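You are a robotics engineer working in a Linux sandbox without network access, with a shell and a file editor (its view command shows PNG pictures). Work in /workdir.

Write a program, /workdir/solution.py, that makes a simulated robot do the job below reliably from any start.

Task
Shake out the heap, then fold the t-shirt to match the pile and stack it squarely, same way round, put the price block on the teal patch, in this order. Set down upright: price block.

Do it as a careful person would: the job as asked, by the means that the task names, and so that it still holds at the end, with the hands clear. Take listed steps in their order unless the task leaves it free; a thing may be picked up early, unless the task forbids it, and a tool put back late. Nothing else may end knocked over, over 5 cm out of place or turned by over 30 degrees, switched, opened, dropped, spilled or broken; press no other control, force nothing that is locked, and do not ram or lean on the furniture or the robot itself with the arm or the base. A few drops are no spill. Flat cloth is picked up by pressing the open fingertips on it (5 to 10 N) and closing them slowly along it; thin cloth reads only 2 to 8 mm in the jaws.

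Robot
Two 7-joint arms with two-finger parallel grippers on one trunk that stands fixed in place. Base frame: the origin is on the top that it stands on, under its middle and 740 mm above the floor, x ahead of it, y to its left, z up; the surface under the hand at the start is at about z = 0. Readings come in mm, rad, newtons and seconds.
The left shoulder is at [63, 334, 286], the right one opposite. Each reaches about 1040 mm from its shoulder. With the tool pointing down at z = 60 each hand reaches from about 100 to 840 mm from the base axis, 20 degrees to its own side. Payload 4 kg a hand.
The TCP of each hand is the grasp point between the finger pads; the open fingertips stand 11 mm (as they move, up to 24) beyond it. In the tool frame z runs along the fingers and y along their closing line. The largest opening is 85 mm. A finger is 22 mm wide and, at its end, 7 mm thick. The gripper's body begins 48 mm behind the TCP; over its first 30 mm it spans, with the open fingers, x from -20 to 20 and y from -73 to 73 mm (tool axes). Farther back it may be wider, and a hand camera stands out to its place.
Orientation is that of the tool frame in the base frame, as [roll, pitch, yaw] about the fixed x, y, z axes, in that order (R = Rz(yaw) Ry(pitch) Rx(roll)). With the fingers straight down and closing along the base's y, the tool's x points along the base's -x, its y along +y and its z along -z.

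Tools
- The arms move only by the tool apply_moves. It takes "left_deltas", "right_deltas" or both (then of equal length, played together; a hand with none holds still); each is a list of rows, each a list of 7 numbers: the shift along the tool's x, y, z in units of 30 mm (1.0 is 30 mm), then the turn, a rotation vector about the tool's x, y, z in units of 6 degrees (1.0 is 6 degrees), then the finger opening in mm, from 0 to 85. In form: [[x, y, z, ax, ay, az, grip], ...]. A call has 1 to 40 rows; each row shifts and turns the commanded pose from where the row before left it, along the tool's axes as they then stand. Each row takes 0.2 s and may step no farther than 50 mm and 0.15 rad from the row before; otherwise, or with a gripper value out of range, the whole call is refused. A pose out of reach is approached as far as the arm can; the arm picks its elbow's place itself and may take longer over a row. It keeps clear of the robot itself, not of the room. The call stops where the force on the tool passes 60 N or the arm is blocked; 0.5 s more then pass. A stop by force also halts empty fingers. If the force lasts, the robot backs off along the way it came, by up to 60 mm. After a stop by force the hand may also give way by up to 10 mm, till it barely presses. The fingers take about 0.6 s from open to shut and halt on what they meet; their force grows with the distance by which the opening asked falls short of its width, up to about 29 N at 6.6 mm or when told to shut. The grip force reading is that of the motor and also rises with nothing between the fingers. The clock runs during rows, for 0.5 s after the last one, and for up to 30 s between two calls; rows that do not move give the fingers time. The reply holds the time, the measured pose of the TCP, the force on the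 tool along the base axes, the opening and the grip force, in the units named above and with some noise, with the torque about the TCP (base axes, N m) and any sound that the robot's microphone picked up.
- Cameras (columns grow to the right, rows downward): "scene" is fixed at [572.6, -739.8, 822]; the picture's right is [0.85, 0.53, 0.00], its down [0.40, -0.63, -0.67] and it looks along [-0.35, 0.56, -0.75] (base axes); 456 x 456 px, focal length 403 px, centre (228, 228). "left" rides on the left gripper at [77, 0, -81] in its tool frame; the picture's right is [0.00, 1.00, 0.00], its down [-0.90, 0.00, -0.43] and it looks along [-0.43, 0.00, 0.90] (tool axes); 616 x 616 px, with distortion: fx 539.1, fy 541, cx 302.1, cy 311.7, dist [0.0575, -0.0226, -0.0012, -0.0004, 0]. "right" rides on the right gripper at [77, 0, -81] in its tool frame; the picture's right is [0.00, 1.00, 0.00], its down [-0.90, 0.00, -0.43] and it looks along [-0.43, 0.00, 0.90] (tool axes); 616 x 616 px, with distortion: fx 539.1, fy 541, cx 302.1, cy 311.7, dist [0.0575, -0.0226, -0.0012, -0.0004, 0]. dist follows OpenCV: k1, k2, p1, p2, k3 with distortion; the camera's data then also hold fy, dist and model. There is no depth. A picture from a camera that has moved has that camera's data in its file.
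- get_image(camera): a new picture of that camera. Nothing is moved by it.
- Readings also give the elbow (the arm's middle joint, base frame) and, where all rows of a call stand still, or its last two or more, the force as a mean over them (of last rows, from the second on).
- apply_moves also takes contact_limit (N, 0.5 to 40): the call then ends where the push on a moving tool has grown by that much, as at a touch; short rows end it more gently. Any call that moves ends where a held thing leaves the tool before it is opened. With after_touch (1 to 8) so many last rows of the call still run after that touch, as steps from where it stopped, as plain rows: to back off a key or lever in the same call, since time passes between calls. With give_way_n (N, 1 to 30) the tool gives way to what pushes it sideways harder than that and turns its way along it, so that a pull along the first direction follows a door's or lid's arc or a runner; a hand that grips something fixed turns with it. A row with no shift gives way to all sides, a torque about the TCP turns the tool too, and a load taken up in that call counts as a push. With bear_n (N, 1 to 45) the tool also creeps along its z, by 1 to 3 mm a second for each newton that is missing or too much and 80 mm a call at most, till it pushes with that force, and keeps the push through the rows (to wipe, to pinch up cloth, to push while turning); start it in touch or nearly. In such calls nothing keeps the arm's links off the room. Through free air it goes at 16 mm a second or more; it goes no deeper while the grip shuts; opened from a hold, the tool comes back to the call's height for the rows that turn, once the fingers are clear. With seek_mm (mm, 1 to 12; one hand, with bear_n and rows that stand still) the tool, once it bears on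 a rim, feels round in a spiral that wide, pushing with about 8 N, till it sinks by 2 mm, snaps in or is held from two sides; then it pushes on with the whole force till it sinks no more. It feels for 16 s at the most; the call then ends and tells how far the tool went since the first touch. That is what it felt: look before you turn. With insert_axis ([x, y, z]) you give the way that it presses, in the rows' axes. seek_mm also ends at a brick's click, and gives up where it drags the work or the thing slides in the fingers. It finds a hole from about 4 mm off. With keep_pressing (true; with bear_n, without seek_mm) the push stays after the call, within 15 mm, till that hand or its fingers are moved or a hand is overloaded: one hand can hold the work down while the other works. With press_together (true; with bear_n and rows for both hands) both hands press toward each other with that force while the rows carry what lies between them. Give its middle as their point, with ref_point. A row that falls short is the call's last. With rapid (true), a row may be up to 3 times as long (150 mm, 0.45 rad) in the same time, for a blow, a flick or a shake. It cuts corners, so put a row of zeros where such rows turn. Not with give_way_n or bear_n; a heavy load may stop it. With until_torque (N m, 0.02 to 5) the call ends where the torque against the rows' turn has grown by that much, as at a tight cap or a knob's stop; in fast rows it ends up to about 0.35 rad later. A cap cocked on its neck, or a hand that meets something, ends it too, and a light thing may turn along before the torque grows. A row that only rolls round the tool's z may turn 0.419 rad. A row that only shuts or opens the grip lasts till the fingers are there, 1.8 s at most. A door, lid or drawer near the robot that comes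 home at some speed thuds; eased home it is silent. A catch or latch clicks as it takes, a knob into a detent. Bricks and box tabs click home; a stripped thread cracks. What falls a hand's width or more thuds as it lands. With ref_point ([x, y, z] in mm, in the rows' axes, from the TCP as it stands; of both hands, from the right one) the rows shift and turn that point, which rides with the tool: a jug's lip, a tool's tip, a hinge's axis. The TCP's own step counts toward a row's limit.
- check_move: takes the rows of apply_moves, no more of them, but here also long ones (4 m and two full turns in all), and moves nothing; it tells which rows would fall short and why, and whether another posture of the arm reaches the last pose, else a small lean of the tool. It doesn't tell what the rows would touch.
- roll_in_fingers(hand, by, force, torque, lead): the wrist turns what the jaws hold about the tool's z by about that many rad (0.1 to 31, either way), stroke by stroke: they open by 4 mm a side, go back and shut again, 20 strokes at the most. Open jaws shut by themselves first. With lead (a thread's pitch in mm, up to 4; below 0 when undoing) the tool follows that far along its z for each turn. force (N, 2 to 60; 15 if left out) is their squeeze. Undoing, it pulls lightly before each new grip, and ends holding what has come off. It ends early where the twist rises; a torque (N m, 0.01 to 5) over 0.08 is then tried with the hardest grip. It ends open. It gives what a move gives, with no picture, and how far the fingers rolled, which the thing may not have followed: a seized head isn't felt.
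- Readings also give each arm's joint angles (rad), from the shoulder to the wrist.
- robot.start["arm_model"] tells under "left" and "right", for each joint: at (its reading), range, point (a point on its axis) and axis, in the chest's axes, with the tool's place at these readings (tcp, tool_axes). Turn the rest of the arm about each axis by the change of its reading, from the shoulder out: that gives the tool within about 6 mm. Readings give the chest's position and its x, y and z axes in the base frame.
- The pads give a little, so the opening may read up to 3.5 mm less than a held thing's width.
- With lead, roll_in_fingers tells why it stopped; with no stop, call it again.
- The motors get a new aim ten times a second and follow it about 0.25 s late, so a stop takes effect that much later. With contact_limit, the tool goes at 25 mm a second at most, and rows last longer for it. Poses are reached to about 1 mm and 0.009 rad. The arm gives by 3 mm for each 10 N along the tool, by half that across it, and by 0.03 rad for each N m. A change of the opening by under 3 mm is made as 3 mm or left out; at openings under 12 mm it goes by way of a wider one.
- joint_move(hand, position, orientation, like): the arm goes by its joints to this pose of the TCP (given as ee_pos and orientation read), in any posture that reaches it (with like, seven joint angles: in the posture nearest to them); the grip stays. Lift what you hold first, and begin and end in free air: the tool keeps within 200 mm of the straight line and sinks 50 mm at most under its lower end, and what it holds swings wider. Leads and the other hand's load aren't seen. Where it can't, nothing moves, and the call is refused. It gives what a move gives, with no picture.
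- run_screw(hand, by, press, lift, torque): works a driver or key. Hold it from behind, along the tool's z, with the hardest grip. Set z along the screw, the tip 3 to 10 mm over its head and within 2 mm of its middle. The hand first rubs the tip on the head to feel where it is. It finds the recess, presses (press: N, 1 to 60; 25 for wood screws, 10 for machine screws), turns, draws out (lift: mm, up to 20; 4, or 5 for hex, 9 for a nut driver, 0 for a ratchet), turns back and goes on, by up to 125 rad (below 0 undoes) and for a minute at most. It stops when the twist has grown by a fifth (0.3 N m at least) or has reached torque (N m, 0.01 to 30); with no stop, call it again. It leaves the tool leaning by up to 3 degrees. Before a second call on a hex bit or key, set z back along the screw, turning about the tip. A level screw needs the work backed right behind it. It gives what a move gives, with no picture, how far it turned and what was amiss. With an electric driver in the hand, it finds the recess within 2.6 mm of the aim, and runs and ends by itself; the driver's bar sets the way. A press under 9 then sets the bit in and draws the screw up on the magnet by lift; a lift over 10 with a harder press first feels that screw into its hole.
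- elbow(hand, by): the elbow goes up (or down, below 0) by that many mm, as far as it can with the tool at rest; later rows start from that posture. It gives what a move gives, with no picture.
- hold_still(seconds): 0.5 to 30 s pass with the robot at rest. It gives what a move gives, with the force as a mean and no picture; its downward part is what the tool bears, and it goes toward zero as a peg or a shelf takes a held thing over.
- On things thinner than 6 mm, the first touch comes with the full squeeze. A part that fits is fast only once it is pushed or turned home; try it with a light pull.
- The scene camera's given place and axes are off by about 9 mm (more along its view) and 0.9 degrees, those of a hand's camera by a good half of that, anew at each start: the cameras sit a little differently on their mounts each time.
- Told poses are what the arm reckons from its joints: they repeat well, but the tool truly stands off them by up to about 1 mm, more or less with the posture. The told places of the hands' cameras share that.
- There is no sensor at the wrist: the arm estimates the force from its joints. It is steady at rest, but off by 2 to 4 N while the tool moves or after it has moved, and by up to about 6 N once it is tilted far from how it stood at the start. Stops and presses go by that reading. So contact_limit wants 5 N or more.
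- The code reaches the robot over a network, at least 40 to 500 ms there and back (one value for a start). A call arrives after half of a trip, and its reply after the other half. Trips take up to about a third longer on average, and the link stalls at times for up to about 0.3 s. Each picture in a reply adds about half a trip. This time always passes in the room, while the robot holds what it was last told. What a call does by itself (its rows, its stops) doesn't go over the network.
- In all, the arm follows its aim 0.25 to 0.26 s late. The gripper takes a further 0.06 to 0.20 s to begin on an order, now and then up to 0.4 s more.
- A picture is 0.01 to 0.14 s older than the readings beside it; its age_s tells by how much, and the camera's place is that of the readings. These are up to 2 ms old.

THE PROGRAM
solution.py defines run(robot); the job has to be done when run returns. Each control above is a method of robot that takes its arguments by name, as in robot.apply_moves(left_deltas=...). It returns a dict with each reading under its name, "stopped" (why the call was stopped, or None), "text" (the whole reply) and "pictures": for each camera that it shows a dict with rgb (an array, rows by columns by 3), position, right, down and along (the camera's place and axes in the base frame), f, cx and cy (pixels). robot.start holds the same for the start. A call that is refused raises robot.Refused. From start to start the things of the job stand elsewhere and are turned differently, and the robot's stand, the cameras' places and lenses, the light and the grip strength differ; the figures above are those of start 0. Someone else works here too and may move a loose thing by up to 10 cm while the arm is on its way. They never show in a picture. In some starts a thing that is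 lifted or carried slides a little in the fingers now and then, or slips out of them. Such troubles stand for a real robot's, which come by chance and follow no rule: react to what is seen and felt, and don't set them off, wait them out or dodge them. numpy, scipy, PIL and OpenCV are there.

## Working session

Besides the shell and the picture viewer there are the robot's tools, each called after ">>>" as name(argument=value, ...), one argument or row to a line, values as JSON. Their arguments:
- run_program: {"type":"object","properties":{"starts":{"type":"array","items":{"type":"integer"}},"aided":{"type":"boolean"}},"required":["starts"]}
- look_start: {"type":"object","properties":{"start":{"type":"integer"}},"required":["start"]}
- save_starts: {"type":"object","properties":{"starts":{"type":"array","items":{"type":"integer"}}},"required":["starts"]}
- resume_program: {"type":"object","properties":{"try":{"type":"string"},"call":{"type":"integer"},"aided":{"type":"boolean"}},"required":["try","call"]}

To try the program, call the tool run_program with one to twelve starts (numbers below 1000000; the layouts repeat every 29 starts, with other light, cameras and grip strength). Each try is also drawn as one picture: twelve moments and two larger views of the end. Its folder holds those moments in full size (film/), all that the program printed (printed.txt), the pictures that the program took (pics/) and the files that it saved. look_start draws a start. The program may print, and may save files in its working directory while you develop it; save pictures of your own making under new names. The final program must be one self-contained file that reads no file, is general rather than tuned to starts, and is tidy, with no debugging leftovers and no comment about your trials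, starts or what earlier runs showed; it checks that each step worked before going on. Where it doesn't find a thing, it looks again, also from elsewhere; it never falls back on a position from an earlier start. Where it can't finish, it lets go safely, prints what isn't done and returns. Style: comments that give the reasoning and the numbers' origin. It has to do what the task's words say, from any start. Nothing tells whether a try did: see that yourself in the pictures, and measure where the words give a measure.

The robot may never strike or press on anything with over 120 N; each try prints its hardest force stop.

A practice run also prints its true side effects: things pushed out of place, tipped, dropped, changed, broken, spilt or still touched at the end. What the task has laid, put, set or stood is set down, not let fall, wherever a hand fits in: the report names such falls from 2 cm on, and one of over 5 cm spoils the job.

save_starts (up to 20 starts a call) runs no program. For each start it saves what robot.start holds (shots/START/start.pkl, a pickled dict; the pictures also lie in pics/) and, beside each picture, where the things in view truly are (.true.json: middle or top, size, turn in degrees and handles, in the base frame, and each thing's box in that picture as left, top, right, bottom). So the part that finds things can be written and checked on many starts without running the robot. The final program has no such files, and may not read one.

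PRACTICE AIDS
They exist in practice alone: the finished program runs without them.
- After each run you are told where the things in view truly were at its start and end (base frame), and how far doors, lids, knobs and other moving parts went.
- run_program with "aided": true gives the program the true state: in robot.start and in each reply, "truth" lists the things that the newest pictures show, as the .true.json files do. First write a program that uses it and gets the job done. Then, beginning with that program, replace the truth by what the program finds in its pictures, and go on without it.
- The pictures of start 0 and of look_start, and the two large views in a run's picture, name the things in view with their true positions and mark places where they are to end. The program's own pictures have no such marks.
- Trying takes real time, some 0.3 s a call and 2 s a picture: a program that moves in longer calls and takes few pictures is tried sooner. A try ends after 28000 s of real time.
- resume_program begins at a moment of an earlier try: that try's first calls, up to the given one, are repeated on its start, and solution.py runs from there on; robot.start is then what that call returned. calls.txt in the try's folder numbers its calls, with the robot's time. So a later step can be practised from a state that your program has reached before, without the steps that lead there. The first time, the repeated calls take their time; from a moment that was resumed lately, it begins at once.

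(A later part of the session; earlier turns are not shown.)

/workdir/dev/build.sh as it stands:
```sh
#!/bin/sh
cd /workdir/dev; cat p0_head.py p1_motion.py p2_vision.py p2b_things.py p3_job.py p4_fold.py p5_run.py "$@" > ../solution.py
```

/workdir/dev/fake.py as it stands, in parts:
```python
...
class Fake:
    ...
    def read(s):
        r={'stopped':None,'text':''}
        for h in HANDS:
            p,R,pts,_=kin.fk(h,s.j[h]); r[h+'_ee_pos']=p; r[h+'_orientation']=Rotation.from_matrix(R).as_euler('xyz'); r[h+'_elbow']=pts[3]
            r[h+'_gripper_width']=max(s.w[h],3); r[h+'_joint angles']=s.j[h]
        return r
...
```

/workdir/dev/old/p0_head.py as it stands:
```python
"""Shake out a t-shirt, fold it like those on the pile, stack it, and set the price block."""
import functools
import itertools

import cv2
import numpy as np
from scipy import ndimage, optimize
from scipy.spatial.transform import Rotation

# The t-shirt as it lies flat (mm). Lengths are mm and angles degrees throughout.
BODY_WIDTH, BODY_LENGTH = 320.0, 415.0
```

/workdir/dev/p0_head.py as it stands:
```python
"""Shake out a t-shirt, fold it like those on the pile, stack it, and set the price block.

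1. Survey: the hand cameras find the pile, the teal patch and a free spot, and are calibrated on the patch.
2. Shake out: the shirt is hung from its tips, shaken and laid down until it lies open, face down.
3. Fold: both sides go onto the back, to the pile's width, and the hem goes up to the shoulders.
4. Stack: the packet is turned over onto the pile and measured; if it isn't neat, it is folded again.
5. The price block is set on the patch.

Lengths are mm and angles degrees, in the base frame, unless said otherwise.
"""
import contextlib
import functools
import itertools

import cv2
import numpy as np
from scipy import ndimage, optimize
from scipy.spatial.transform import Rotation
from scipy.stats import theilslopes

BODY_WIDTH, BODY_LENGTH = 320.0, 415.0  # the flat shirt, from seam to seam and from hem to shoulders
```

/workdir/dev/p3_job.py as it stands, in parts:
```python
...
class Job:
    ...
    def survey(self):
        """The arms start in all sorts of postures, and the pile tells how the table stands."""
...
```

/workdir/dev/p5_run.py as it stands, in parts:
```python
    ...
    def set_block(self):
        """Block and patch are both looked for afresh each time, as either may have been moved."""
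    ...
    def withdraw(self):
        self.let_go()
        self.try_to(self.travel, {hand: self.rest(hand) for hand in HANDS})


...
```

```bash
cd /workdir; sed -n 850,1150p solution.py
```

```text
            (i0, j0), (i1, j1) = ((corners - MAP_CORNER) / CELL).astype(int)
            cost = (total[i1, j1] - total[i0, j1] - total[i1, j0] + total[i0, j0]) / 100 + 0.4 * (abs(x - 230) - y)
            if best is None or cost < best[0]:
                best = cost, np.array([x, y], float)
        self.spot = best[1]
        ahead, lanes = self.spot[0] + np.arange(200.0, 500, CELL), self.spot[1] + np.arange(-150.0, 151, 30)
        self.edge = ahead[0] + CELL * np.median(value_at(free, np.stack(np.meshgrid(ahead, lanes), -1)).sum(1))

    # ----- handling cloth

    def pinch(self, grips, strictness=0.25, height=0.0, opening=PINCH_OPENING):
        """Press the open fingertips on the cloth and close them slowly along it.
        A grip is a point and the line along which to close, which matters little at a tip."""
        arms = self.arms
        poses = best_together({hand: arms.pinch_poses(hand, np.array([*point, height]), closing, strictness)
                               for hand, (point, closing) in grips.items()})
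        aside = {hand: self.rest(hand) for hand in HANDS if hand not in grips}
        above = {hand: shifted(pose, z=CLEAR - TIP) for hand, pose in poses.items()}
        self.travel({**aside, **dict(sorted(above.items(), reverse=True))}, opening)
        arms.to(above, opening, exact=True)
        arms.to({h: shifted(pose, z=4) for h, pose in poses.items()}, step=30, exact=True).play()
        arms.fingers(poses, *np.linspace(opening, 0, int(round(opening / 12)) + 1), 0)
        arms.play(guarded=True, bear_n=PINCH_FORCE)

    def pinch_edge(self, grips, inward, strictness, height=0.0, opening=PINCH_OPENING):
        """A hand that misses tries again farther in. Returns the grips that held."""
        for _ in range(3):
            self.pinch(grips, strictness, height, opening)
            missed = [hand for hand in grips if self.arms.width(hand) < LEAST_CLOTH]
            if not missed:
                return grips
            self.release(grips)
            grips = {hand: (point + inward * (hand in missed), closing) for hand, (point, closing) in grips.items()}
        raise Trouble("the fingers get no hold of the cloth")

    def check_hold(self, hands):
        for hand in hands:
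            if self.arms.width(hand) < LEAST_CLOTH:
                raise Trouble(f"the {hand} hand holds no cloth")

    def held_at(self, hand):
        pose = self.arms.end[hand]
        return pose[:3] + TIP * pointing(pose[4:])

    def carry(self, points, z, step=48.0, lean=0.0):
        """Queue a move that brings each hand's fingertips to its point, at this height.
        Two hands turn with the line between them."""
        arms, both = self.arms, len(points) == 2
        start = {hand: self.held_at(hand) for hand in points}
        way = {hand: np.array([*point, z]) - start[hand] for hand, point in points.items()}
        legs = int(max(np.linalg.norm(leg) for leg in way.values()) // (3 * step)) + 1
        for leg in range(1, legs + 1):
            tips, turn = {hand: start[hand] + way[hand] * leg / legs for hand in points}, 0.0
            if both:
                turn = bearing(tips["left"] - tips["right"]) - bearing(self.held_at("left") - self.held_at("right"))
            yaws = {hand: np.clip(arms.end[hand][3] + (turn + 180) % 360 - 180, 55, 290) for hand in points}
            leans = LEANS[(LEANS % 6 == 0).all(1)] if both else LEANS
            choices = {hand: arms.tip_poses(hand, tips[hand], yaws[hand], leans, 150, lean) for hand in points}
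            arms.to(best_together(choices, arms.end), step=step, exact=both)

    def release(self, hands, wipe=None, loose=14, lean=0.0):
        """Let go and lift the hands. Given a way to wipe, the fingers first lay the pinched edge flat;
        they then open only once they are up, or a finger would poke into the hem."""
        arms = self.arms
        if wipe is not None:
            arms.fingers(hands, loose, loose, loose)
            self.carry({hand: self.held_at(hand)[:2] + wipe for hand in hands},
                       min(self.held_at(hand)[2] for hand in hands), 12, lean)
            arms.play(guarded=True)  # next to an arm's foot the wipe may have to end early
        if wipe is None or min(arms.grip[hand] for hand in hands) < 14:
            arms.fingers(hands, 15, PINCH_OPENING, PINCH_OPENING)
        arms.to({hand: shifted(arms.end[hand], z=30) for hand in hands}, step=15, exact=True)
        if wipe is not None:
            arms.fingers(hands, 50, 50, 50)
        self.carry({hand: self.held_at(hand)[:2] for hand in hands}, max(self.held_at(hand)[2] for hand in hands) + 70)
        arms.play()

    def shake(self, hands):
        """Toward the robot and back, since the arms are near the end of their reach."""
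        arms = self.arms
        rest = {hand: arms.end[hand] for hand in hands}
        for swing in (-80, 0) * 3:
            arms.to({hand: shifted(pose, x=swing) for hand, pose in rest.items()}, step=140, turn=20, exact=True)
        arms.play(guarded=True, rapid=True)
        self.check_hold(hands)

    def let_go(self):
        """Lay whatever cloth is still held on the bare table, open the hands and lift them."""
        arms = self.arms
        arms.forget()
        holding = [hand for hand in HANDS if arms.grip[hand] == 0 and arms.width(hand) >= LEAST_CLOTH]
        for hand in HANDS:
            if hand not in holding and (arms.pose[hand][2] < CLEAR - 10 or arms.grip[hand] == 0):
                self.try_to(self.release, [hand])
        if holding and max(self.held_at(hand)[2] for hand in holding) > 30:
            self.try_to(self.lay_down, holding)
        if holding:
            self.try_to(self.release, holding)

    def try_to(self, step, *arguments):
        try:
            step(*arguments)
        except Trouble:
            self.arms.forget()

    def lay_down(self, holding):
        """Lift the cloth clear of the pile and trail it onto the free spot."""
        self.shirt_at = self.spot + [200, 0]
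        places = np.array([self.held_at(hand) for hand in holding])
        lanes = places[:, 1] - places[:, 1].mean() + self.spot[1] + 100 * (holding == ["left"])
        z = max(places[:, 2].max(), 330)
        self.travel({hand: self.rest(hand) for hand in HANDS if hand not in holding})
        self.carry({hand: place[:2] for hand, place in zip(holding, places)}, z)
        for ahead, z in ((290, z), (60, 8)):
            self.carry({hand: np.array([self.spot[0] + ahead, y]) for hand, y in zip(holding, lanes)}, z)
        self.arms.play()

    # ----- shaking out

    def shake_out(self, stacked):
        """Bring the shirt to lie open, face down, with its hem toward the robot.

        Hung from one tip, the shirt's lowest point is the tip diagonally opposite. Held by these two
        and drawn over the table, it shows a third. Held by two neighbouring tips it shows the hem,
        and by the hem's corners it is spread out."""
        held = []  # where the points last held were laid down
        by_tips, by_hem, raked = 0, 0, 0  # rounds running of each kind
        while self.rounds_left:
            self.rounds_left -= 1
            try:
                shape = None
                if not stacked:
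                    with contextlib.suppress(Trouble):
                        shape, view = self.find_shirt()
                if shape is None:
                    stacked = False
                    if self.been_on_pile:
                        held, by_tips, by_hem = self.take_off_pile(), 1, 0
                    continue
                body = self.find_body(shape, view, held, by_hem > 0)
                by_tips, by_hem = (by_tips + 1, 0) if body is None else (0, by_hem + 1)
                if body is None:
                    on_table = shape & (MAP_XY[..., 0] < self.edge)
                    sleeve = self.sleeve_by_print(on_table, view)
                    if sleeve is None and held and by_tips < 7:
                        held = self.spread(*self.next_tips(on_table, held, by_tips))
                    else:
                        held, by_tips = self.hang_from(sleeve or self.heap_tip()), 1
                elif body.lies_open(view):
                    flopped = [side for side in (1, -1) if body.sleeve_flopped(view, side)]
                    if not flopped or raked == 2:
                        return body
                    by_hem, raked = 1, raked + 1
                    for side in flopped:
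                        self.rake_sleeve(body, side)
                else:
                    raked = 0
                    # A tuck that gets caught in the pinches stays, so the hem is only taken twice running.
                    left, right = body.hem_grips(view)
                    if by_hem < 3 and left[0][1] > right[0][1] - 120:  # else the arms would cross
                        held = self.spread(left, right, hem=True)
                    else:
                        held, by_tips, by_hem = self.hang_from(body.left_sleeve(view)), 1, 0
            except Trouble:
                self.let_go()
                held = []
        raise Hopeless("the shirt would not lie open")

    @staticmethod
    def find_body(shape, view, held, by_hem):
        """None unless the hem is ready to be taken. Lying sideways it has a corner that was just
        pinched, and a tuck there would be caught in the next pinch."""
        hem = find_hem(shape, view.light)
        if hem is not None and Body(shape, *hem).width < 1.1 * BODY_WIDTH:
            body = Body(shape, *hem)
            return body if abs(body.up[0]) > 0.6 else None
        # A rolled hem is hard to see, but the hands may just have laid it.
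        if len(held) == 2 and (by_hem or abs(np.linalg.norm(held[0] - held[1]) - 0.87 * BODY_WIDTH) < 45):
            body = Body(shape, *held)
            return body if body.is_whole() else None
        return None

    def sleeve_by_print(self, shape, view):
        """If the shirt lies mostly open and shows its whole print (2900 square mm of teal), that tells
        which tip is the wearer's left sleeve. Shaken out from this one, the shirt ends face down."""
        printed = find_print(view, shape)
        if not (printed and self.pile_print and area(shape & view.teal) > 2200
                and area(shape) > 0.65 * BODY_WIDTH * BODY_LENGTH):
            return None
        down = heading(bearing(self.pile[1]) + printed[1] - self.pile_print[1])
        return tip_of(shape, lambda p: p @ (left_of(down) - 0.6 * down))

    def heap_tip(self):
        """The tip that stands out most, on the side toward the pile. Raised folds seem to shift
        between two views, and so drop out of what the views have in common."""
        toward = unit(self.pile[0] - self.shirt_at)
        aside = self.look("right", self.shirt_at + 130 * toward, 660)
        shape, _ = self.find_shirt(480)
        for other in self.loose_cloth(aside)[:1]:
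            common = blobs(shape & (other | ~aside.seen), 0.7 * area(shape))
            shape = common[0] if common else shape
        off_core = np.minimum(distance_to(morph(shape, cv2.MORPH_OPEN, 45)), 200)
        by_pile = grown(polygon(self.around_pile(0)), 70)  # no room there for the hand
        return tip_of(shape, lambda p: value_at(off_core, p) + 0.8 * p @ toward - 1000 * value_at(by_pile, p))

    @staticmethod
    def next_tips(shape, held, by_tips):
        """The grips for the left and the right hand, given the one or two points last held."""
        left = tip_of(shape, lambda p: p[:, 1] - 0.5 * np.abs(p[:, 0] - held[0][0]))
        if len(held) == 1:
            return left, tip_of(shape, lambda p: np.linalg.norm(p - held[0], axis=1))
        right = tip_of(shape, lambda p: -p[:, 1] - 0.5 * np.abs(p[:, 0] - held[1][0]))
        x, y = (held[0] + held[1]) / 2
        far_left, far_right = (tip_of(shape, lambda p: p[:, 0] + side * 0.6 * p[:, 1]) for side in (1, -1))
        if by_tips > 3 and min(far_left[0][0], far_right[0][0]) > x + 180 and far_left[0][1] - far_right[0][1] > 240:
            return far_left, far_right
        # The far tip goes with the held tip across from it; once with the other, to break a cycle.
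        far = tip_of(shape, lambda p: p[:, 0] + 0.35 * np.abs(p[:, 1] - y))
        return (left, far) if (far[0][1] < y) == (by_tips != 5) else (far, right)

    def hang_from(self, grip):
        self.pinch({"right": grip})
        self.check_hold(["right"])
        return self.lay_out()

    def take_off_pile(self):
        """Held by the front of its collar, the packet falls open; held on the wearer's right, it next
        comes to show its print. The fingers stay within the pile's outline, so as not to catch the shirt below."""
        centre, along = self.pile[:2]
        grip = centre - 72 * along - 36 * left_of(along), along
        self.pinch_edge({"right": grip}, 25 * along, 0.8, PILE_TOP + 12, 60)
        # Up first, so as not to drag the pile along, then in a curve well ahead of the right shoulder.
        for place, z in ((centre - 60 * left_of(along), PILE_TOP + 200),
                         (centre + 70 * along - 140 * left_of(along), 490),
                         (self.spot + [340, 100], 520), (self.spot + [340, -100], 520)):
            self.carry({"right": place}, z)
        self.arms.play()
        self.check_hold(["right"])
        return self.lay_out()

    def lay_out(self):
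        """Shake the shirt by the one tip that is held and lay it out to the left, that tip first."""
        end, held = self.spot + [190, 220], self.held_at("right")
        start = end - [0, 560]  # the shirt's diagonal
        self.carry({"right": 0.7 * held[:2] + 0.3 * start}, max(held[2], 180))
        self.carry({"right": start + [40, 0]}, 520)
        self.arms.play()
        self.shake(["right"])
        for back, z in ((330, 240), (120, 60), (0, 5)):
            self.carry({"right": end - [0, back]}, z)
        self.release(["right"])
        self.shirt_at = self.spot + [190, 0]
        return [end]

    def spread(self, left, right, hem=False):
        """Shake the shirt between both hands and draw it over the table's edge toward the robot,
        which smooths it."""
        self.pinch({"left": left, "right": right}, 0.8 if hem else 0.25)
        self.check_hold(HANDS)
        centre, half = (left[0] + right[0]) / 2, (left[0] - right[0]) / 2
        half *= 1 - (1 if hem else 6) / np.linalg.norm(half)  # pinches across a tip take up some cloth
        self.carry({"left": centre + half, "right": centre - half}, 100)

        def line(x):
            return hands_at(np.array([x, self.spot[1]]), np.array([1.0, 0]), np.linalg.norm(half))

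        x = self.spot[0] + 26  # the hem ends about that far behind the pinches
        far = min(self.edge, x + 470)  # an edge farther off than a shirt's length is of no use
        self.carry(line(far - 100), 435)  # the whole length hangs free
        self.arms.play()
        self.shake(HANDS)
        if far == self.edge:
            way = (far + 60, 425), (far + 60, 110), (far - 60, 40), (x + 50, 25), (x, 5)
        else:
            way = (far - 10, 430), (far - 230, 150), (x + 60, 35), (x, 5)
        for ahead, z in way:
            self.carry(line(ahead), z)
        self.release(HANDS, np.array([-38.0, 0]) if hem else None)
        self.shirt_at = self.spot + [210, 0]
        return list(line(x).values())

    def rake_sleeve(self, body, side):
        """Rake a sleeve that has flopped onto the back outward, just above the flat cloth (4 mm thick)."""
        arms, z = self.arms, 7.5
        start = np.array([*body.place(295, side * 105), z])
        pose = best_together({"right": arms.pinch_poses("right", start, body.up, 0.8)})["right"]
        self.travel({"left": self.rest("left"), "right": shifted(pose, z=CLEAR - TIP)}, PINCH_OPENING)
        arms.to({"right": shifted(pose, z=40)}).to({"right": pose}, step=20)
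        for across, z in ((205, z), (250, z + 8), (260, 100)):
            self.carry({"right": body.place(295, side * across)}, z, 25)
        arms.play()

    # ----- folding

    def turn_over(self, grips, targets, landing, wipe=0.0, strictness=0.8):
        """Carry the gripped edge over to its targets and let go at the landing height. A fold rolls on at the
        lightest pull but never back, so the path stays under the 45 degree slope that ends at the target."""
        inward = unit(sum(targets[hand] - grips[hand][0] for hand in grips))
        held = self.pinch_edge(grips, 10 * inward, strictness)
        # A grip that had to be taken farther in ends that much sooner.
        ways = {hand: targets[hand] + grips[hand][0] - 2 * held[hand][0] for hand in grips}
```

```bash
cd /workdir; sed -n 1150,1448p solution.py; cat dev/tail_dev.py; cat dev/t6.py
```

```text
        ways = {hand: targets[hand] + grips[hand][0] - 2 * held[hand][0] for hand in grips}
        far = min(np.linalg.norm(way) for way in ways.values())
        top = max(0.8 * far - 20, 5) / 1.7  # where a rise of 0.9 meets a fall of 0.8, with 20 mm to spare
        for done, z in ((top, landing + 10 + 0.9 * top), (far - 12, landing + 2), (far, landing)):
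            self.carry({hand: held[hand][0] + done / far * ways[hand] for hand in grips}, z, 32)
        self.release(grips, wipe * inward if wipe else None)

    def fold_sleeve(self, body, side):
        """Mirror the sleeve's tip in the line of the fold; the whole side follows it."""
        outward = side * left_of(body.up)
        end = furthest(body.shape, outward + 0.15 * body.up, lambda p: body.own(p)[:, 0] > 230)
        point = middle(body.shape & (np.linalg.norm(MAP_XY - (end - 18 * outward), axis=-1) < 26))
        point += outward * ((end - point) @ outward - 12)
        up, across = body.own(point)
        # The turn takes up 8 mm of cloth. The left side goes first and a little looser, or it drags
        # a pleat into the back; the right sleeve lands higher, on top of it.
        slack, landing = (12, 12) if side == 1 else (8, 24)
        # Drawn 20 mm toward the collar, a sleeve also pulls the side seam in at the waist.
        target = body.place(up + 20, side * (self.pile[3] + slack) - across)
        self.turn_over({"right": (point, outward)}, {"right": target}, landing, wipe=20)

    def fold_corner(self, body, shape, side):
        """The hem's corner lags behind the sleeve: it either flips back outward or curls into a roll.
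        Tells whether it had to be brought in."""
        outward = side * left_of(body.up)
        tip = furthest(shape, outward - 0.2 * body.up, lambda p: body.own(p)[:, 0] < 130)
        up, across = body.own(tip) * [1, side]
        if across < self.pile[3] / 2 + 5:
            return False
        if up > 22 and across > 112:  # flipped: the corner itself goes to its mirror image
            self.turn_over({"right": (tip - 13 * outward, outward)}, {"right": body.place(16, side * 26)}, 14, wipe=12)
        else:  # rolled: an edge comes in by about half the way that its grip goes
            edge = side * self.edges(body, shape, 15, 35)[side < 0]
            point = body.place(25, side * (edge - 11))
            self.turn_over({"right": (point, outward)}, {"right": point - max(1.6 * (edge - 70), 35) * outward}, 14)
        return True

    def fold_sides(self, body):
        """Fold both sides onto the back, to the pile's width."""
        for side in (1, -1):
            self.fold_sleeve(body, side)
        shape, _ = self.find_shirt()
        for _ in range(2):
            if any([self.fold_corner(body, shape, side) for side in (1, -1)]):
                shape, _ = self.find_shirt()
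        for low in (20, 110, 200, 330):  # hem, waist, chest and shoulders
            left, right = self.edges(body, shape, low, low + 40)
            if max(left, -right) > self.pile[3] / 2 + 18:
                raise Trouble("the sides are not folded in")
        return shape

    @staticmethod
    def edges(body, shape, low, high):
        """How far across the left and the right edge lie, between two heights of the body."""
        up, across = body.own(outline(shape)).T
        across = across[(up > low) & (up < high)]
        if len(across) < 8 or np.ptp(across) < 90:
            raise Trouble("the folded shirt has lost its shape")
        centre = (across.max() + across.min()) / 2
        return np.percentile(across[across > centre + 40], 75), np.percentile(across[across < centre - 40], 25)

    def near_grips(self, body, shape, half, inset):
        """Two grips at the end toward the robot, this far from its middle and from its edge."""
        up, across = body.own(outline(shape)).T
        centre, grips = np.mean(self.edges(body, shape, up.min() + 30, up.min() + 60)), {}
        for hand, lane in zip(HANDS, (centre + half, centre - half)):
            edge = up[np.abs(across - lane) < 8]
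            if not len(edge):
                raise Trouble("the folded shirt has lost its shape")
            grips[hand] = body.place(edge.min() + inset, lane), body.up
        return grips

    def fold_across(self, body, shape):
        """Bring the hem up to the shoulders, held where the side flaps lie on it."""
        half, centre = 52, np.mean(self.edges(body, shape, 300, 370))
        targets = hands_at(body.place(BODY_LENGTH - 8, centre), body.up, half)
        self.turn_over(self.near_grips(body, shape, half, 12), targets, 18, strictness=0.5)
        shape, _ = self.find_shirt()
        length, width = np.ptp(body.own(outline(shape)), axis=0)
        if length > self.pile[2] + 35 or width > self.pile[3] + 45:  # more than hanging will straighten
            raise Trouble("the shirt is not folded in half")
        return shape

    # ----- stacking

    def look_at_pile(self, height):
        """The right camera can come straight above the pile, from where its flanks don't show."""
        for hand, distance, yaw in (("right", 490, 165), ("right", 570, 200), ("left", 540, 130)):
            with contextlib.suppress(Trouble):
                view = self.look(hand, self.pile[0], distance, height, yaw)
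                for shape in view.garments():
                    if np.linalg.norm(middle(shape) - self.pile[0]) < 120 and view.whole(shape):
                        return shape, view
        raise Trouble("the pile is not to be seen")

    def measure_pile(self):
        """It may have been moved since it was last seen."""
        shape, view = self.look_at_pile(PILE_RIM)
        self.pile = find_pile(view) or self.pile
        self.pile_print = find_print(view, shape) or self.pile_print

    def stack(self, body, shape):
        """Take the packet by its closed fold, which keeps it shut, and turn it over onto the pile."""
        for opening in (60, 70, 80):
            # One finger lands on the table 12 mm before the fold. All eight layers read 6 mm or more;
            # with less, a side flap is not caught and would fall open.
            grips = self.near_grips(body, shape, 48, opening / 2 - 12)
            self.pinch(grips, 0.8, 14, opening)
            if min(self.arms.width(hand) for hand in HANDS) > (5.8 if opening < 80 else 3):
                return self.lay_on_pile(grips, body.up)
            self.release(HANDS)
            shape, _ = self.find_shirt()
        raise Trouble("the fingers get no hold of the packet")

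    def lay_on_pile(self, grips, forward):
        """Lift the packet till it hangs, set its collar on the pile's near end and lay the rest down
        along a 45 degree slope, which neither drags nor bunches it."""
        start = (grips["left"][0] + grips["right"][0]) / 2
        half = np.linalg.norm(grips["left"][0] - start)
        centre, along, hanging, _ = self.pile  # the packet hangs as long as the pile is
        high = PILE_TOP + hanging + 45
        # The fold stands out 20 mm beyond the fingertips, and the inner flap loosens 5 mm to the left.
        last = centre + (hanging / 2 - 20) * along - 5 * left_of(along)
        self.been_on_pile = True
        for ahead, z in ((0.4 * hanging, self.held_at("left")[2] + 0.65 * hanging), (0.7 * hanging, high)):
            self.carry(hands_at(start + ahead * forward, forward, half), z, 32)
        self.carry(hands_at(last - (hanging + 10) * along, along, half), high)
        self.arms.fingers(HANDS, 0, 0, 0, 0, 0).play()  # a second for the swinging to die down
        self.check_hold(HANDS)
        # The fingers come to point back along the cloth, so that they leave the fold flat as they draw off it.
        for back, z, lean in ((hanging + 10, hanging + 12, 0), (110, 115, 21), (20, 32, 42), (0, 18, 42)):
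            self.carry(hands_at(last - back * along, along, half), PILE_TOP + z, 25, -lean * along)
            if back == 110:
                self.arms.play()  # the last bit starts from where the hands truly are
        self.release(HANDS, 35 * along, 24, -42 * along)

    def stack_margins(self):
        """By how many mm the stacked shirt keeps within each limit of a neat fold: 25 mm for its size and
        edges and 15 mm for what sticks out, as the task has it; 25 mm for the collar and for creases,
        and 20 mm for how far an edge's ends are from square."""
        shape, view = self.look_at_pile(PILE_TOP + 14)  # the height at which the packet is widest
        centre, along, length, width = self.pile
        length, width = length + 9, width + 7  # the pile is that much larger below its rounded top
        axes = np.array([along, left_of(along)]).T
        ahead, across = ((outline(shape) - centre) @ axes).T
        printed, edges = find_print(view, shape), []
        # Both sides and the fold, without their rounded corners.
        for run_of, out, half in ((ahead, across, length / 2 - 25), (ahead, -across, length / 2 - 25),
                                  (across, ahead, width / 2 - 15)):
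            edge = (out > 50) & (np.abs(run_of) < half)
            if printed is None or edge.sum() < 30:
                raise Trouble("the shirt does not lie face up on the pile")
            edges.append(straightness(run_of[edge], out[edge]))
        skew, bump = np.max(edges, 0)
        # The outline can't tell this shirt's collar from the one below, but the print can: the collar lies
        # 130 mm from it. The soft shirt wears it 21 mm nearer the collar and 8 mm more to the left than the pile.
        model = self.pile_print or printed
        shift = (printed[0] - model[0]) @ axes - [-21, 8]
        aside = shift[1] - 130 * np.sin(np.radians(printed[1] - model[1])) - (across.max() + across.min()) / 2
        # Rim, collar and print have dark lines of their own; a crease's shadow is 6 mm wide.
        plain = (distance_to(~shape) > 22) & ((MAP_XY - centre) @ along > -25) & ~grown(shape & ~view.yellow, 6)
        return {"size": 25 - max(abs(np.ptp(ahead) - length), abs(np.ptp(across) - width)),
                "edges": 25 - max(np.abs(ahead).max() - length / 2, np.abs(across).max() - width / 2),
                "sticking out": 15 - bump,
                "square": 20 - skew / 2,
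                "collar": 25 - max(abs(aside), abs(shift[0])),
                "creases": 25 - area(plain & (view.shadows(14) > 0.2)) / 6}

    def fold_and_stack(self):
        """Tells whether the stack is neat. One that isn't is taken off and folded again, if enough
        rounds are left to get it back. The first two have to spare 2 mm, the camera's error."""
        margins = None
        for attempts_left in range(4, -1, -1):
            try:
                body = self.shake_out(stacked=margins is not None)
                shape = self.fold_across(body, self.fold_sides(body))
                self.measure_pile()
                self.stack(body, shape)
                margins = self.stack_margins()
            except Trouble as trouble:
                print(f"Starting over: {trouble}.")
                self.let_go()
                margins = None
                continue
            print("Stacked, with mm to spare:", ", ".join(f"{name} {mm:.0f}" for name, mm in margins.items()))
            least = min(margins.values())
            if least > (2 if attempts_left > 2 else 0) or not attempts_left or self.rounds_left < 14:
                return least > 0
        raise Hopeless("the last attempt did not end on the pile")

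    # ----- the price block

    def set_block(self):
        """Block and patch are both looked for afresh each time, as either may have been moved."""
        near = self.patch[0] + 150 * left_of(self.pile[1])  # this view takes in the board's far end and its left
        for _ in range(6):
            beyond = self.patch[0] + 50 * self.pile[1]  # from there the stack hides least of the patch
            self.patch = self.seek(lambda view: find_patch_again(view, self.patch[0]),
                                   "teal patch", BOARD_TOP, beyond, 420)
            near, along, _ = self.seek(find_block, "price block", BLOCK_TOP, near, 480)
            try:
                block = find_block(self.look("left", near, 270, BLOCK_TOP, self.yaw_along(along)))
                if block is None:
                    continue
                # The patch is 12 mm wider than the block on each side. On its side the block shows 34 mm.
                if np.linalg.norm(block[0] - self.patch[0]) < 7 and abs(block[1] @ self.patch[1]) > 0.98:
                    if block[2] > 32:
                        raise Hopeless("the price block has tipped over")
                    return
                self.move_block(block)
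                near = self.patch[0]
            except Trouble as trouble:
                print(f"Looking for the block again: {trouble}.")
                self.arms.forget()
                self.try_to(self.let_go_of_block)
        raise Hopeless("the price block would not stay on the patch")

    @staticmethod
    def yaw_along(direction):
        """The yaw that closes the fingers along a direction, with the camera away from the pile."""
        return (bearing(direction) - 10) % 180 + 100

    def move_block(self, block):
        """Take the block by its ends and carry it 10 mm over the board, where a slip does no harm."""
        arms, (place, lengthwise, _) = self.arms, block
        height = BLOCK_TOP - 3  # the fingertips then end 10 mm above the table

        def at(point, z, direction, tilt):
            yaw = self.yaw_along(lengthwise) + (bearing(direction) - bearing(lengthwise) + 90) % 180 - 90
            return np.array([*point, z, yaw, *(tilt * heading(yaw))])

        # The tool keeps one tilt throughout, so that the block stays upright.
        def cost(tilt):
            ends = at(place, height, lengthwise, tilt), at(self.patch[0], height, self.patch[1], tilt)
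            return 5 * sum(arms.strain("left", end[:3], end[3], end[4:]) for end in ends) + abs(tilt)

        tilt = min(range(-30, 31, 2), key=cost)
        arms.to({"left": at(place, BLOCK_TOP + 30, lengthwise, tilt)}, 72).play()
        self.try_to(self.watch_patch, at(self.patch[0], height, self.patch[1], tilt))
        arms.to({"left": at(place, height, lengthwise, tilt)}, step=5).play(guarded=True, contact_limit=8)
        if arms.pose["left"][2] > height + 5:
            raise Trouble("the fingers met something")
        arms.fingers(["left"], 56, 48, 40, 40).play()  # 10 mm under its length gives the full squeeze
        if not 44 < arms.width("left") < 54:
            raise Trouble("the block is not in the fingers")
        height += BOARD_TOP + 10
        arms.to({"left": at(place, height, lengthwise, tilt)}, step=25).play()
        # Round the pile: first out to the patch's distance, then sideways. If the board is moved meanwhile,
        # the pile may come into the way, so the patch is checked every 70 mm; half hidden, it seems 20 mm off.
        for _ in range(12):
            seen = find_patch_again(self.snap("right", BOARD_TOP), self.patch[0])
            if seen and np.linalg.norm(seen[0] - self.patch[0]) > 20:
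                self.patch = seen
            way = self.patch[0] - place
            if way @ self.pile[1] > 3:
                way = (way @ self.pile[1]) * self.pile[1]
            place = place + unit(way) * min(np.linalg.norm(way), 70)
            arms.to({"left": at(place, height, self.patch[1], tilt)}, step=25).play()
            if np.linalg.norm(self.patch[0] - place) < 1:
                break
        self.let_go_of_block()

    def watch_patch(self, left_pose):
        """Bring the right camera to where it sees the patch past the left hand and the stack."""
        target = self.patch[0] + 40 * self.pile[1] - 130 * left_of(self.pile[1])
        self.travel({"right": self.arms.view_pose("right", np.array([*target, BOARD_TOP]), 540, 165, left_pose)})

    def let_go_of_block(self):
        """If it is held, first lower it till it touches, be it the board or the table."""
        arms = self.arms
        if arms.grip["left"] < 44 < arms.width("left"):
            arms.to({"left": shifted(arms.end["left"], z=BLOCK_TOP - 4 - arms.end["left"][2])}, step=1.5, exact=True)
            arms.play(guarded=True, contact_limit=6)
        arms.fingers(["left"], 50, 60, 72, 72).to({"left": shifted(arms.end["left"], z=70)}, step=25).play()

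    def withdraw(self):
        self.let_go()
        self.try_to(self.travel, {hand: self.rest(hand) for hand in HANDS})


def run(robot):
    job = Job(robot)
    undone = {"shirt": "the shirt is not folded and stacked", "block": "the price block is not set on the teal patch"}
    try:
        try:
            job.survey()
        except Trouble:  # once more, from the postures that the arms have now
            job.survey()
        if job.fold_and_stack():
            del undone["shirt"]
        else:
            undone["shirt"] = "the shirt lies on the pile, but not neatly"
        job.set_block()
        del undone["block"]
    except (Trouble, Hopeless) as reason:
        print(f"Giving up: {reason}.")
    finally:
        job.withdraw()
    print(f"Not done: {'; '.join(undone.values())}." if undone else "The job is done.")

import traceback as _tb, pickle as _pk
def crop(view,centre,half,marks=(),shape=None,scale=1.5):
    im=np.clip(view.rgb,0,255).astype(np.uint8)[...,::-1]
    i,j=((np.array(centre)-MAP_CORNER)/CELL).astype(int); h=int(half/CELL)
    im=np.pad(im,((h,h),(h,h),(0,0)))[i:i+2*h,j:j+2*h]; im=cv2.resize(im,None,fx=scale,fy=scale,interpolation=cv2.INTER_CUBIC)
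    px=lambda p:tuple(int(v) for v in (((np.array(p[:2])-MAP_CORNER)/CELL-[i-h,j-h]+.5)*scale)[::-1])
    for p,d in marks:
        cv2.line(im,px(p-18*d),px(p+18*d),(0,0,255),1,cv2.LINE_AA); cv2.circle(im,px(p),2,(0,0,255),-1)
    return im[::-1,::-1].copy()
class Late(BaseException): pass
class DevJob(Job):
    k=0; last=None; limit=5000; opt={}
    def save(s,tag,marks=()):
        view,c,k=s.last; cv2.imwrite(f'v{k:02d}.png',crop(view,c,330,marks))
    def find_shirt(s,*a,**k):
        shape,view=super().find_shirt(*a,**k)
        s.k+=1; s.last=view,s.shirt_at.copy(),s.k; s.save('')
        _pk.dump((view.picture,view.grey,np.packbits(shape)),open(f'v{s.k:02d}.pkl','wb'))
        log(f'   == v{s.k:02d} area {area(shape):.0f} at {I(s.shirt_at)} whole {view.whole(shape)}'); s.marks=[]
        if _time.time()-_T0>s.limit: raise Late()
        return shape,view
    def pinch(s,grips,*a,**k):
        s.marks=getattr(s,'marks',[])+list(grips.values())
        if s.last: s.save('',s.marks)
        log('   == pinch',{h:(I(p),I([bearing(d)])) for h,(p,d) in grips.items()})
        return super().pinch(grips,*a,**k)
    def scene(s,tag):
        p=s.robot.get_image(camera='scene')['pictures']['scene']
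        cv2.imwrite(f's{s.robot.n:03d}_{tag}.png',p['rgb'][...,::-1])
    def shake(s,hands):
        super().shake(hands); s.scene('shaken')
    def state(s):
        return {k:getattr(s,k) for k in ('grey','mount','pile','spot','edge','shirt_at')}
    def top(s,tag):
        v=s.look('left',s.pile[0],480,60.); cv2.imwrite(tag+'.png',crop(v,s.pile[0],200,scale=2.5))
        _pk.dump((v.picture,v.grey),open(tag+'.pkl','wb'))
        v=s.look('right',s.pile[0],480,60.); _pk.dump((v.picture,v.grey),open(tag+'r.pkl','wb'))
exec(open('/workdir/dev/fake.py').read())
import re
old={}
src=''.join(open('/workdir/dev/old/'+f).read() for f in sorted(__import__('os').listdir('/workdir/dev/old')) if f.endswith('_018') or f.endswith('_018.py'))
print(sorted(__import__('os').listdir('/workdir/dev/old')))
n=0
for f in sorted(glob.glob('runs/018_start*/v0*.pkl'))[:0]:
    pic,grey,shape=pickle.load(open(f,'rb'))
    v=View(pic,grey)
    if shape.dtype!=bool: shape=np.unpackbits(shape)[:MAP_SHAPE[0]*MAP_SHAPE[1]].reshape(MAP_SHAPE)>0
    h=find_hem(shape,v.light)
    if h is not None:
        b=Body(shape,*h); print(f[9:],np.round(b.up,2),round(b.width),round(b.length),b.lies_open(v))
# block
for s in (0,4,10):
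    f,job,H,P,B,A=make(s); job.spot=np.array([200,-300.])
    print(A,B); job.patch=(np.array((A.get('centre') or A.get('top'))[:2]),heading(A['yaw']))
    blk=[(np.array(B['centre'][:2]),heading(B['yaw']),26.)]
    job.snap=lambda *a:None
    find_block=lambda v:blk[0]
    find_patch=lambda v:job.patch
    job.arms.width=lambda h:48 if job.arms.grip[h]==40 else 0
    mb=job.move_block
    def move(b,p):
        mb(b,p); blk[0]=(p[0],p[1],26.)
    job.move_block=move
    step(f,'block',job.set_block); step(f,'wd',job.withdraw); print(s,f.issues,f.times)
```

```bash
cd /workdir; cat > dev/tail_blk.py <<'EOF'


def run(robot):
    robot.start["truth"]
    job = Job(robot)
    try:
        job.survey()
        print("pile", job.pile, "print", job.pile_print, "patch", job.patch)
        job.set_block()
        print("block set", job.patch)
    except (Trouble, Hopeless) as reason:
        print("gave up", reason)
    job.withdraw()
    raise RuntimeError("partial test: survey and block only")
EOF
cat dev/fake.py | head -70; for d in runs/019_start*; do echo $d $(tail -1 $d/calls.txt | cut -c1-80); done; head -60 runs/019_start117/calls.txt | cut -c1-90
```

```text
exec(open('/workdir/dev/off.py').read())
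import kin,pickle
class Fake:
    class Refused(Exception): pass
    def __init__(s,st,verbose=False):
        s.j={h:np.array(st[h+'_joint angles']) for h in HANDS}; s.w={h:85. for h in HANDS}; s.t=0; s.n=0; s.issues=[]; s.mingap=999; s.v=verbose
        s.start=s.read(); s.tag=''; s.back=None; s.minback=999
    def read(s):
        r={'stopped':None,'text':''}
        for h in HANDS:
            p,R,pts,_=kin.fk(h,s.j[h]); r[h+'_ee_pos']=p; r[h+'_orientation']=Rotation.from_matrix(R).as_euler('xyz'); r[h+'_elbow']=pts[3]
            r[h+'_gripper_width']=max(s.w[h],3); r[h+'_joint angles']=s.j[h]
        return r
    def gap(s):
        A=[]
        for h in HANDS:
            p,R,pts,_=kin.fk(h,s.j[h]); L=np.vstack([np.linspace(SHOULDER[h]*[1,1,0],SHOULDER[h],6),np.linspace(SHOULDER[h],pts[3],8),np.linspace(pts[3],p-310*R[:,2],7)])
            A.append((np.vstack([L,p+HAND_BALLS[:,:3]@R.T]),np.r_[np.full(len(L),50.),HAND_BALLS[:,3]]))
            if s.back is not None:
                P,r=A[-1]; b=((P[7:,:2]@s.back[0])-r[7:]).min()-s.back[1]
                if b<s.minback: s.minback=b; s.backtag=s.tag
            P,r=A[-1]; post=(np.hypot(P[:,0],P[:,1])-r).min()-25
            if post<10: s.issues.append(f'{s.tag}:post{h[0]}{post:.0f}')
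        (a,ra),(b,rb)=A; return (np.linalg.norm(a[:,None]-b,axis=-1)-ra[:,None]-rb).min()
    def apply_moves(s,**kw):
        s.n+=1; H=[h for h in HANDS if h+'_deltas' in kw]; cur={h:kin.fk(h,s.j[h])[:2] for h in H}
        N=len(kw[H[0]+'_deltas']); assert 1<=N<=40; s.t+=.8
        for i in range(N):
            dt=.2; bad=False
            for h in H:
                d=np.array(kw[h+'_deltas'][i]); p,R=cur[h]; p=p+R@d[:3]*30; R=R@Rotation.from_rotvec(np.radians(d[3:6]*6)).as_matrix(); cur[h]=p,R
                j,e=kin.ik(h,s.j[h],p,R); dt=max(dt,np.abs(j-s.j[h]).max()/1.0); s.j[h]=j; s.w[h]=d[6]
                if e>4: s.issues.append(f'{s.tag}:short {h} {np.round(p)} {np.round(np.degrees(j))}'); bad=True
            s.t+=dt; g=s.gap()
            if g<s.mingap: s.mingap,s.gaptag=g,s.tag
            if bad: break
        if 'bear_n' in kw: s.t+=1.5
        return s.read()
    def joint_move(s,hand,position,orientation,like):
        s.j[hand],e=kin.ik(hand,like,np.array(position),Rotation.from_euler('xyz',orientation).as_matrix(),its=100); s.t+=5
        if s.tag: s.issues.append(s.tag+':swing')
        return s.read()
    def elbow(s,hand,by):
        p,R,pts,_=kin.fk(hand,s.j[hand]); j=s.j[hand].copy(); s.t+=1.5; s.issues.append(s.tag+':elbow'+hand[0])
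        for _ in range(30):
            c=j.copy(); c[2]-=np.clip(c[2],-.1,.1); c,e=kin.ik(hand,c,p,R)
            if e>1: break
            j=c
        s.j[hand]=j; return s.read()
def layout(s):
    T=json.load(open(f'/workdir/shots/{s}/pics/000_scene.true.json'))['things']
    P=max([t for t in T if 'folded' in t['name']],key=lambda t:t['centre'][2]); B=[t for t in T if 'block' in t['name']][0]; A=[t for t in T if 'teal' in t['name']][0]
    return T[0],P,B,A
def make(s):
    f=Fake(pickle.load(open(f'/workdir/shots/{s}/start.pkl','rb'))); job=Job(f); H,P,B,A=layout(s)
    job.pile=(np.array(P['centre'][:2]),heading(P['yaw']-90),220.,182.); job.arms.forward=job.pile[1]
    job.snap=lambda *a:None
    job.arms.swing('left',job.rest('left')); job.arms.swing('right',job.rest('right'))
    f.back=(job.pile[1],min(SHOULDER[h][:2]@job.pile[1] for h in HANDS)-50)
    return f,job,H,P,B,A
def step(f,tag,fn,*a,**k):
    f.tag=tag; t=f.t
    try: r=fn(*a,**k)
    except Trouble as e: f.issues.append(f'{tag}:TROUBLE {e}'); r=None
    f.times=getattr(f,'times',[])+[f'{tag}{f.t-t:.0f}']; return r
runs/019_start116 569 2080.7 s apply_moves
runs/019_start117 140 418.2 s apply_moves
runs/019_start118 147 436.1 s apply_moves
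runs/019_start119 559 1920.0 s apply_moves
runs/019_start121 143 466.5 s apply_moves
runs/019_start123 146 397.4 s apply_moves
runs/019_start124 141 407.1 s apply_moves
runs/019_start126 613 2248.3 s apply_moves
runs/019_start127 238 772.0 s apply_moves
runs/019_start128 390 1346.5 s apply_moves
runs/019_start130 344 1094.0 s apply_moves
runs/019_start132 143 415.9 s apply_moves
1 7.5 s joint_move
2 7.7 s get_image
3 14.4 s joint_move
4 16.8 s apply_moves
5 17.2 s get_image
6 19.0 s apply_moves
7 19.2 s get_image
8 22.6 s apply_moves
9 22.9 s get_image
10 25.5 s apply_moves
11 25.7 s get_image
12 30.9 s apply_moves
13 31.1 s get_image
14 34.4 s apply_moves
15 34.6 s get_image
16 37.5 s apply_moves
17 37.8 s get_image
18 42.4 s apply_moves
19 42.6 s get_image
20 44.8 s apply_moves
21 45.1 s get_image
22 49.4 s apply_moves
23 49.6 s get_image
24 52.6 s apply_moves
25 52.9 s get_image
26 55.4 s apply_moves
27 55.7 s get_image
28 60.2 s apply_moves
29 60.4 s get_image
30 63.4 s apply_moves
31 63.6 s get_image
32 67.0 s apply_moves
33 67.3 s get_image
34 71.1 s apply_moves
35 71.3 s get_image
36 76.0 s apply_moves
37 76.2 s get_image
38 79.2 s apply_moves
39 79.4 s get_image
40 82.9 s apply_moves
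41 83.1 s get_image
42 86.1 s apply_moves
43 86.4 s get_image
44 90.6 s apply_moves
45 93.2 s apply_moves
46 100.3 s apply_moves
47 104.3 s apply_moves
48 106.5 s apply_moves
49 112.8 s apply_moves
50 117.3 s apply_moves
51 117.5 s get_image
52 123.4 s apply_moves
53 125.7 s elbow
54 127.4 s apply_moves
55 130.6 s apply_moves
56 133.9 s apply_moves
57 136.7 s apply_moves
58 144.4 s apply_moves
59 149.4 s apply_moves
60 149.7 s get_image
```

```bash
cd /workdir; cp solution.py dev/old/solution_pre020.py; sh dev/build.sh tail_blk.py; python3 -c "import ast;ast.parse(open('solution.py').read())"
```

```text
(no output)
```

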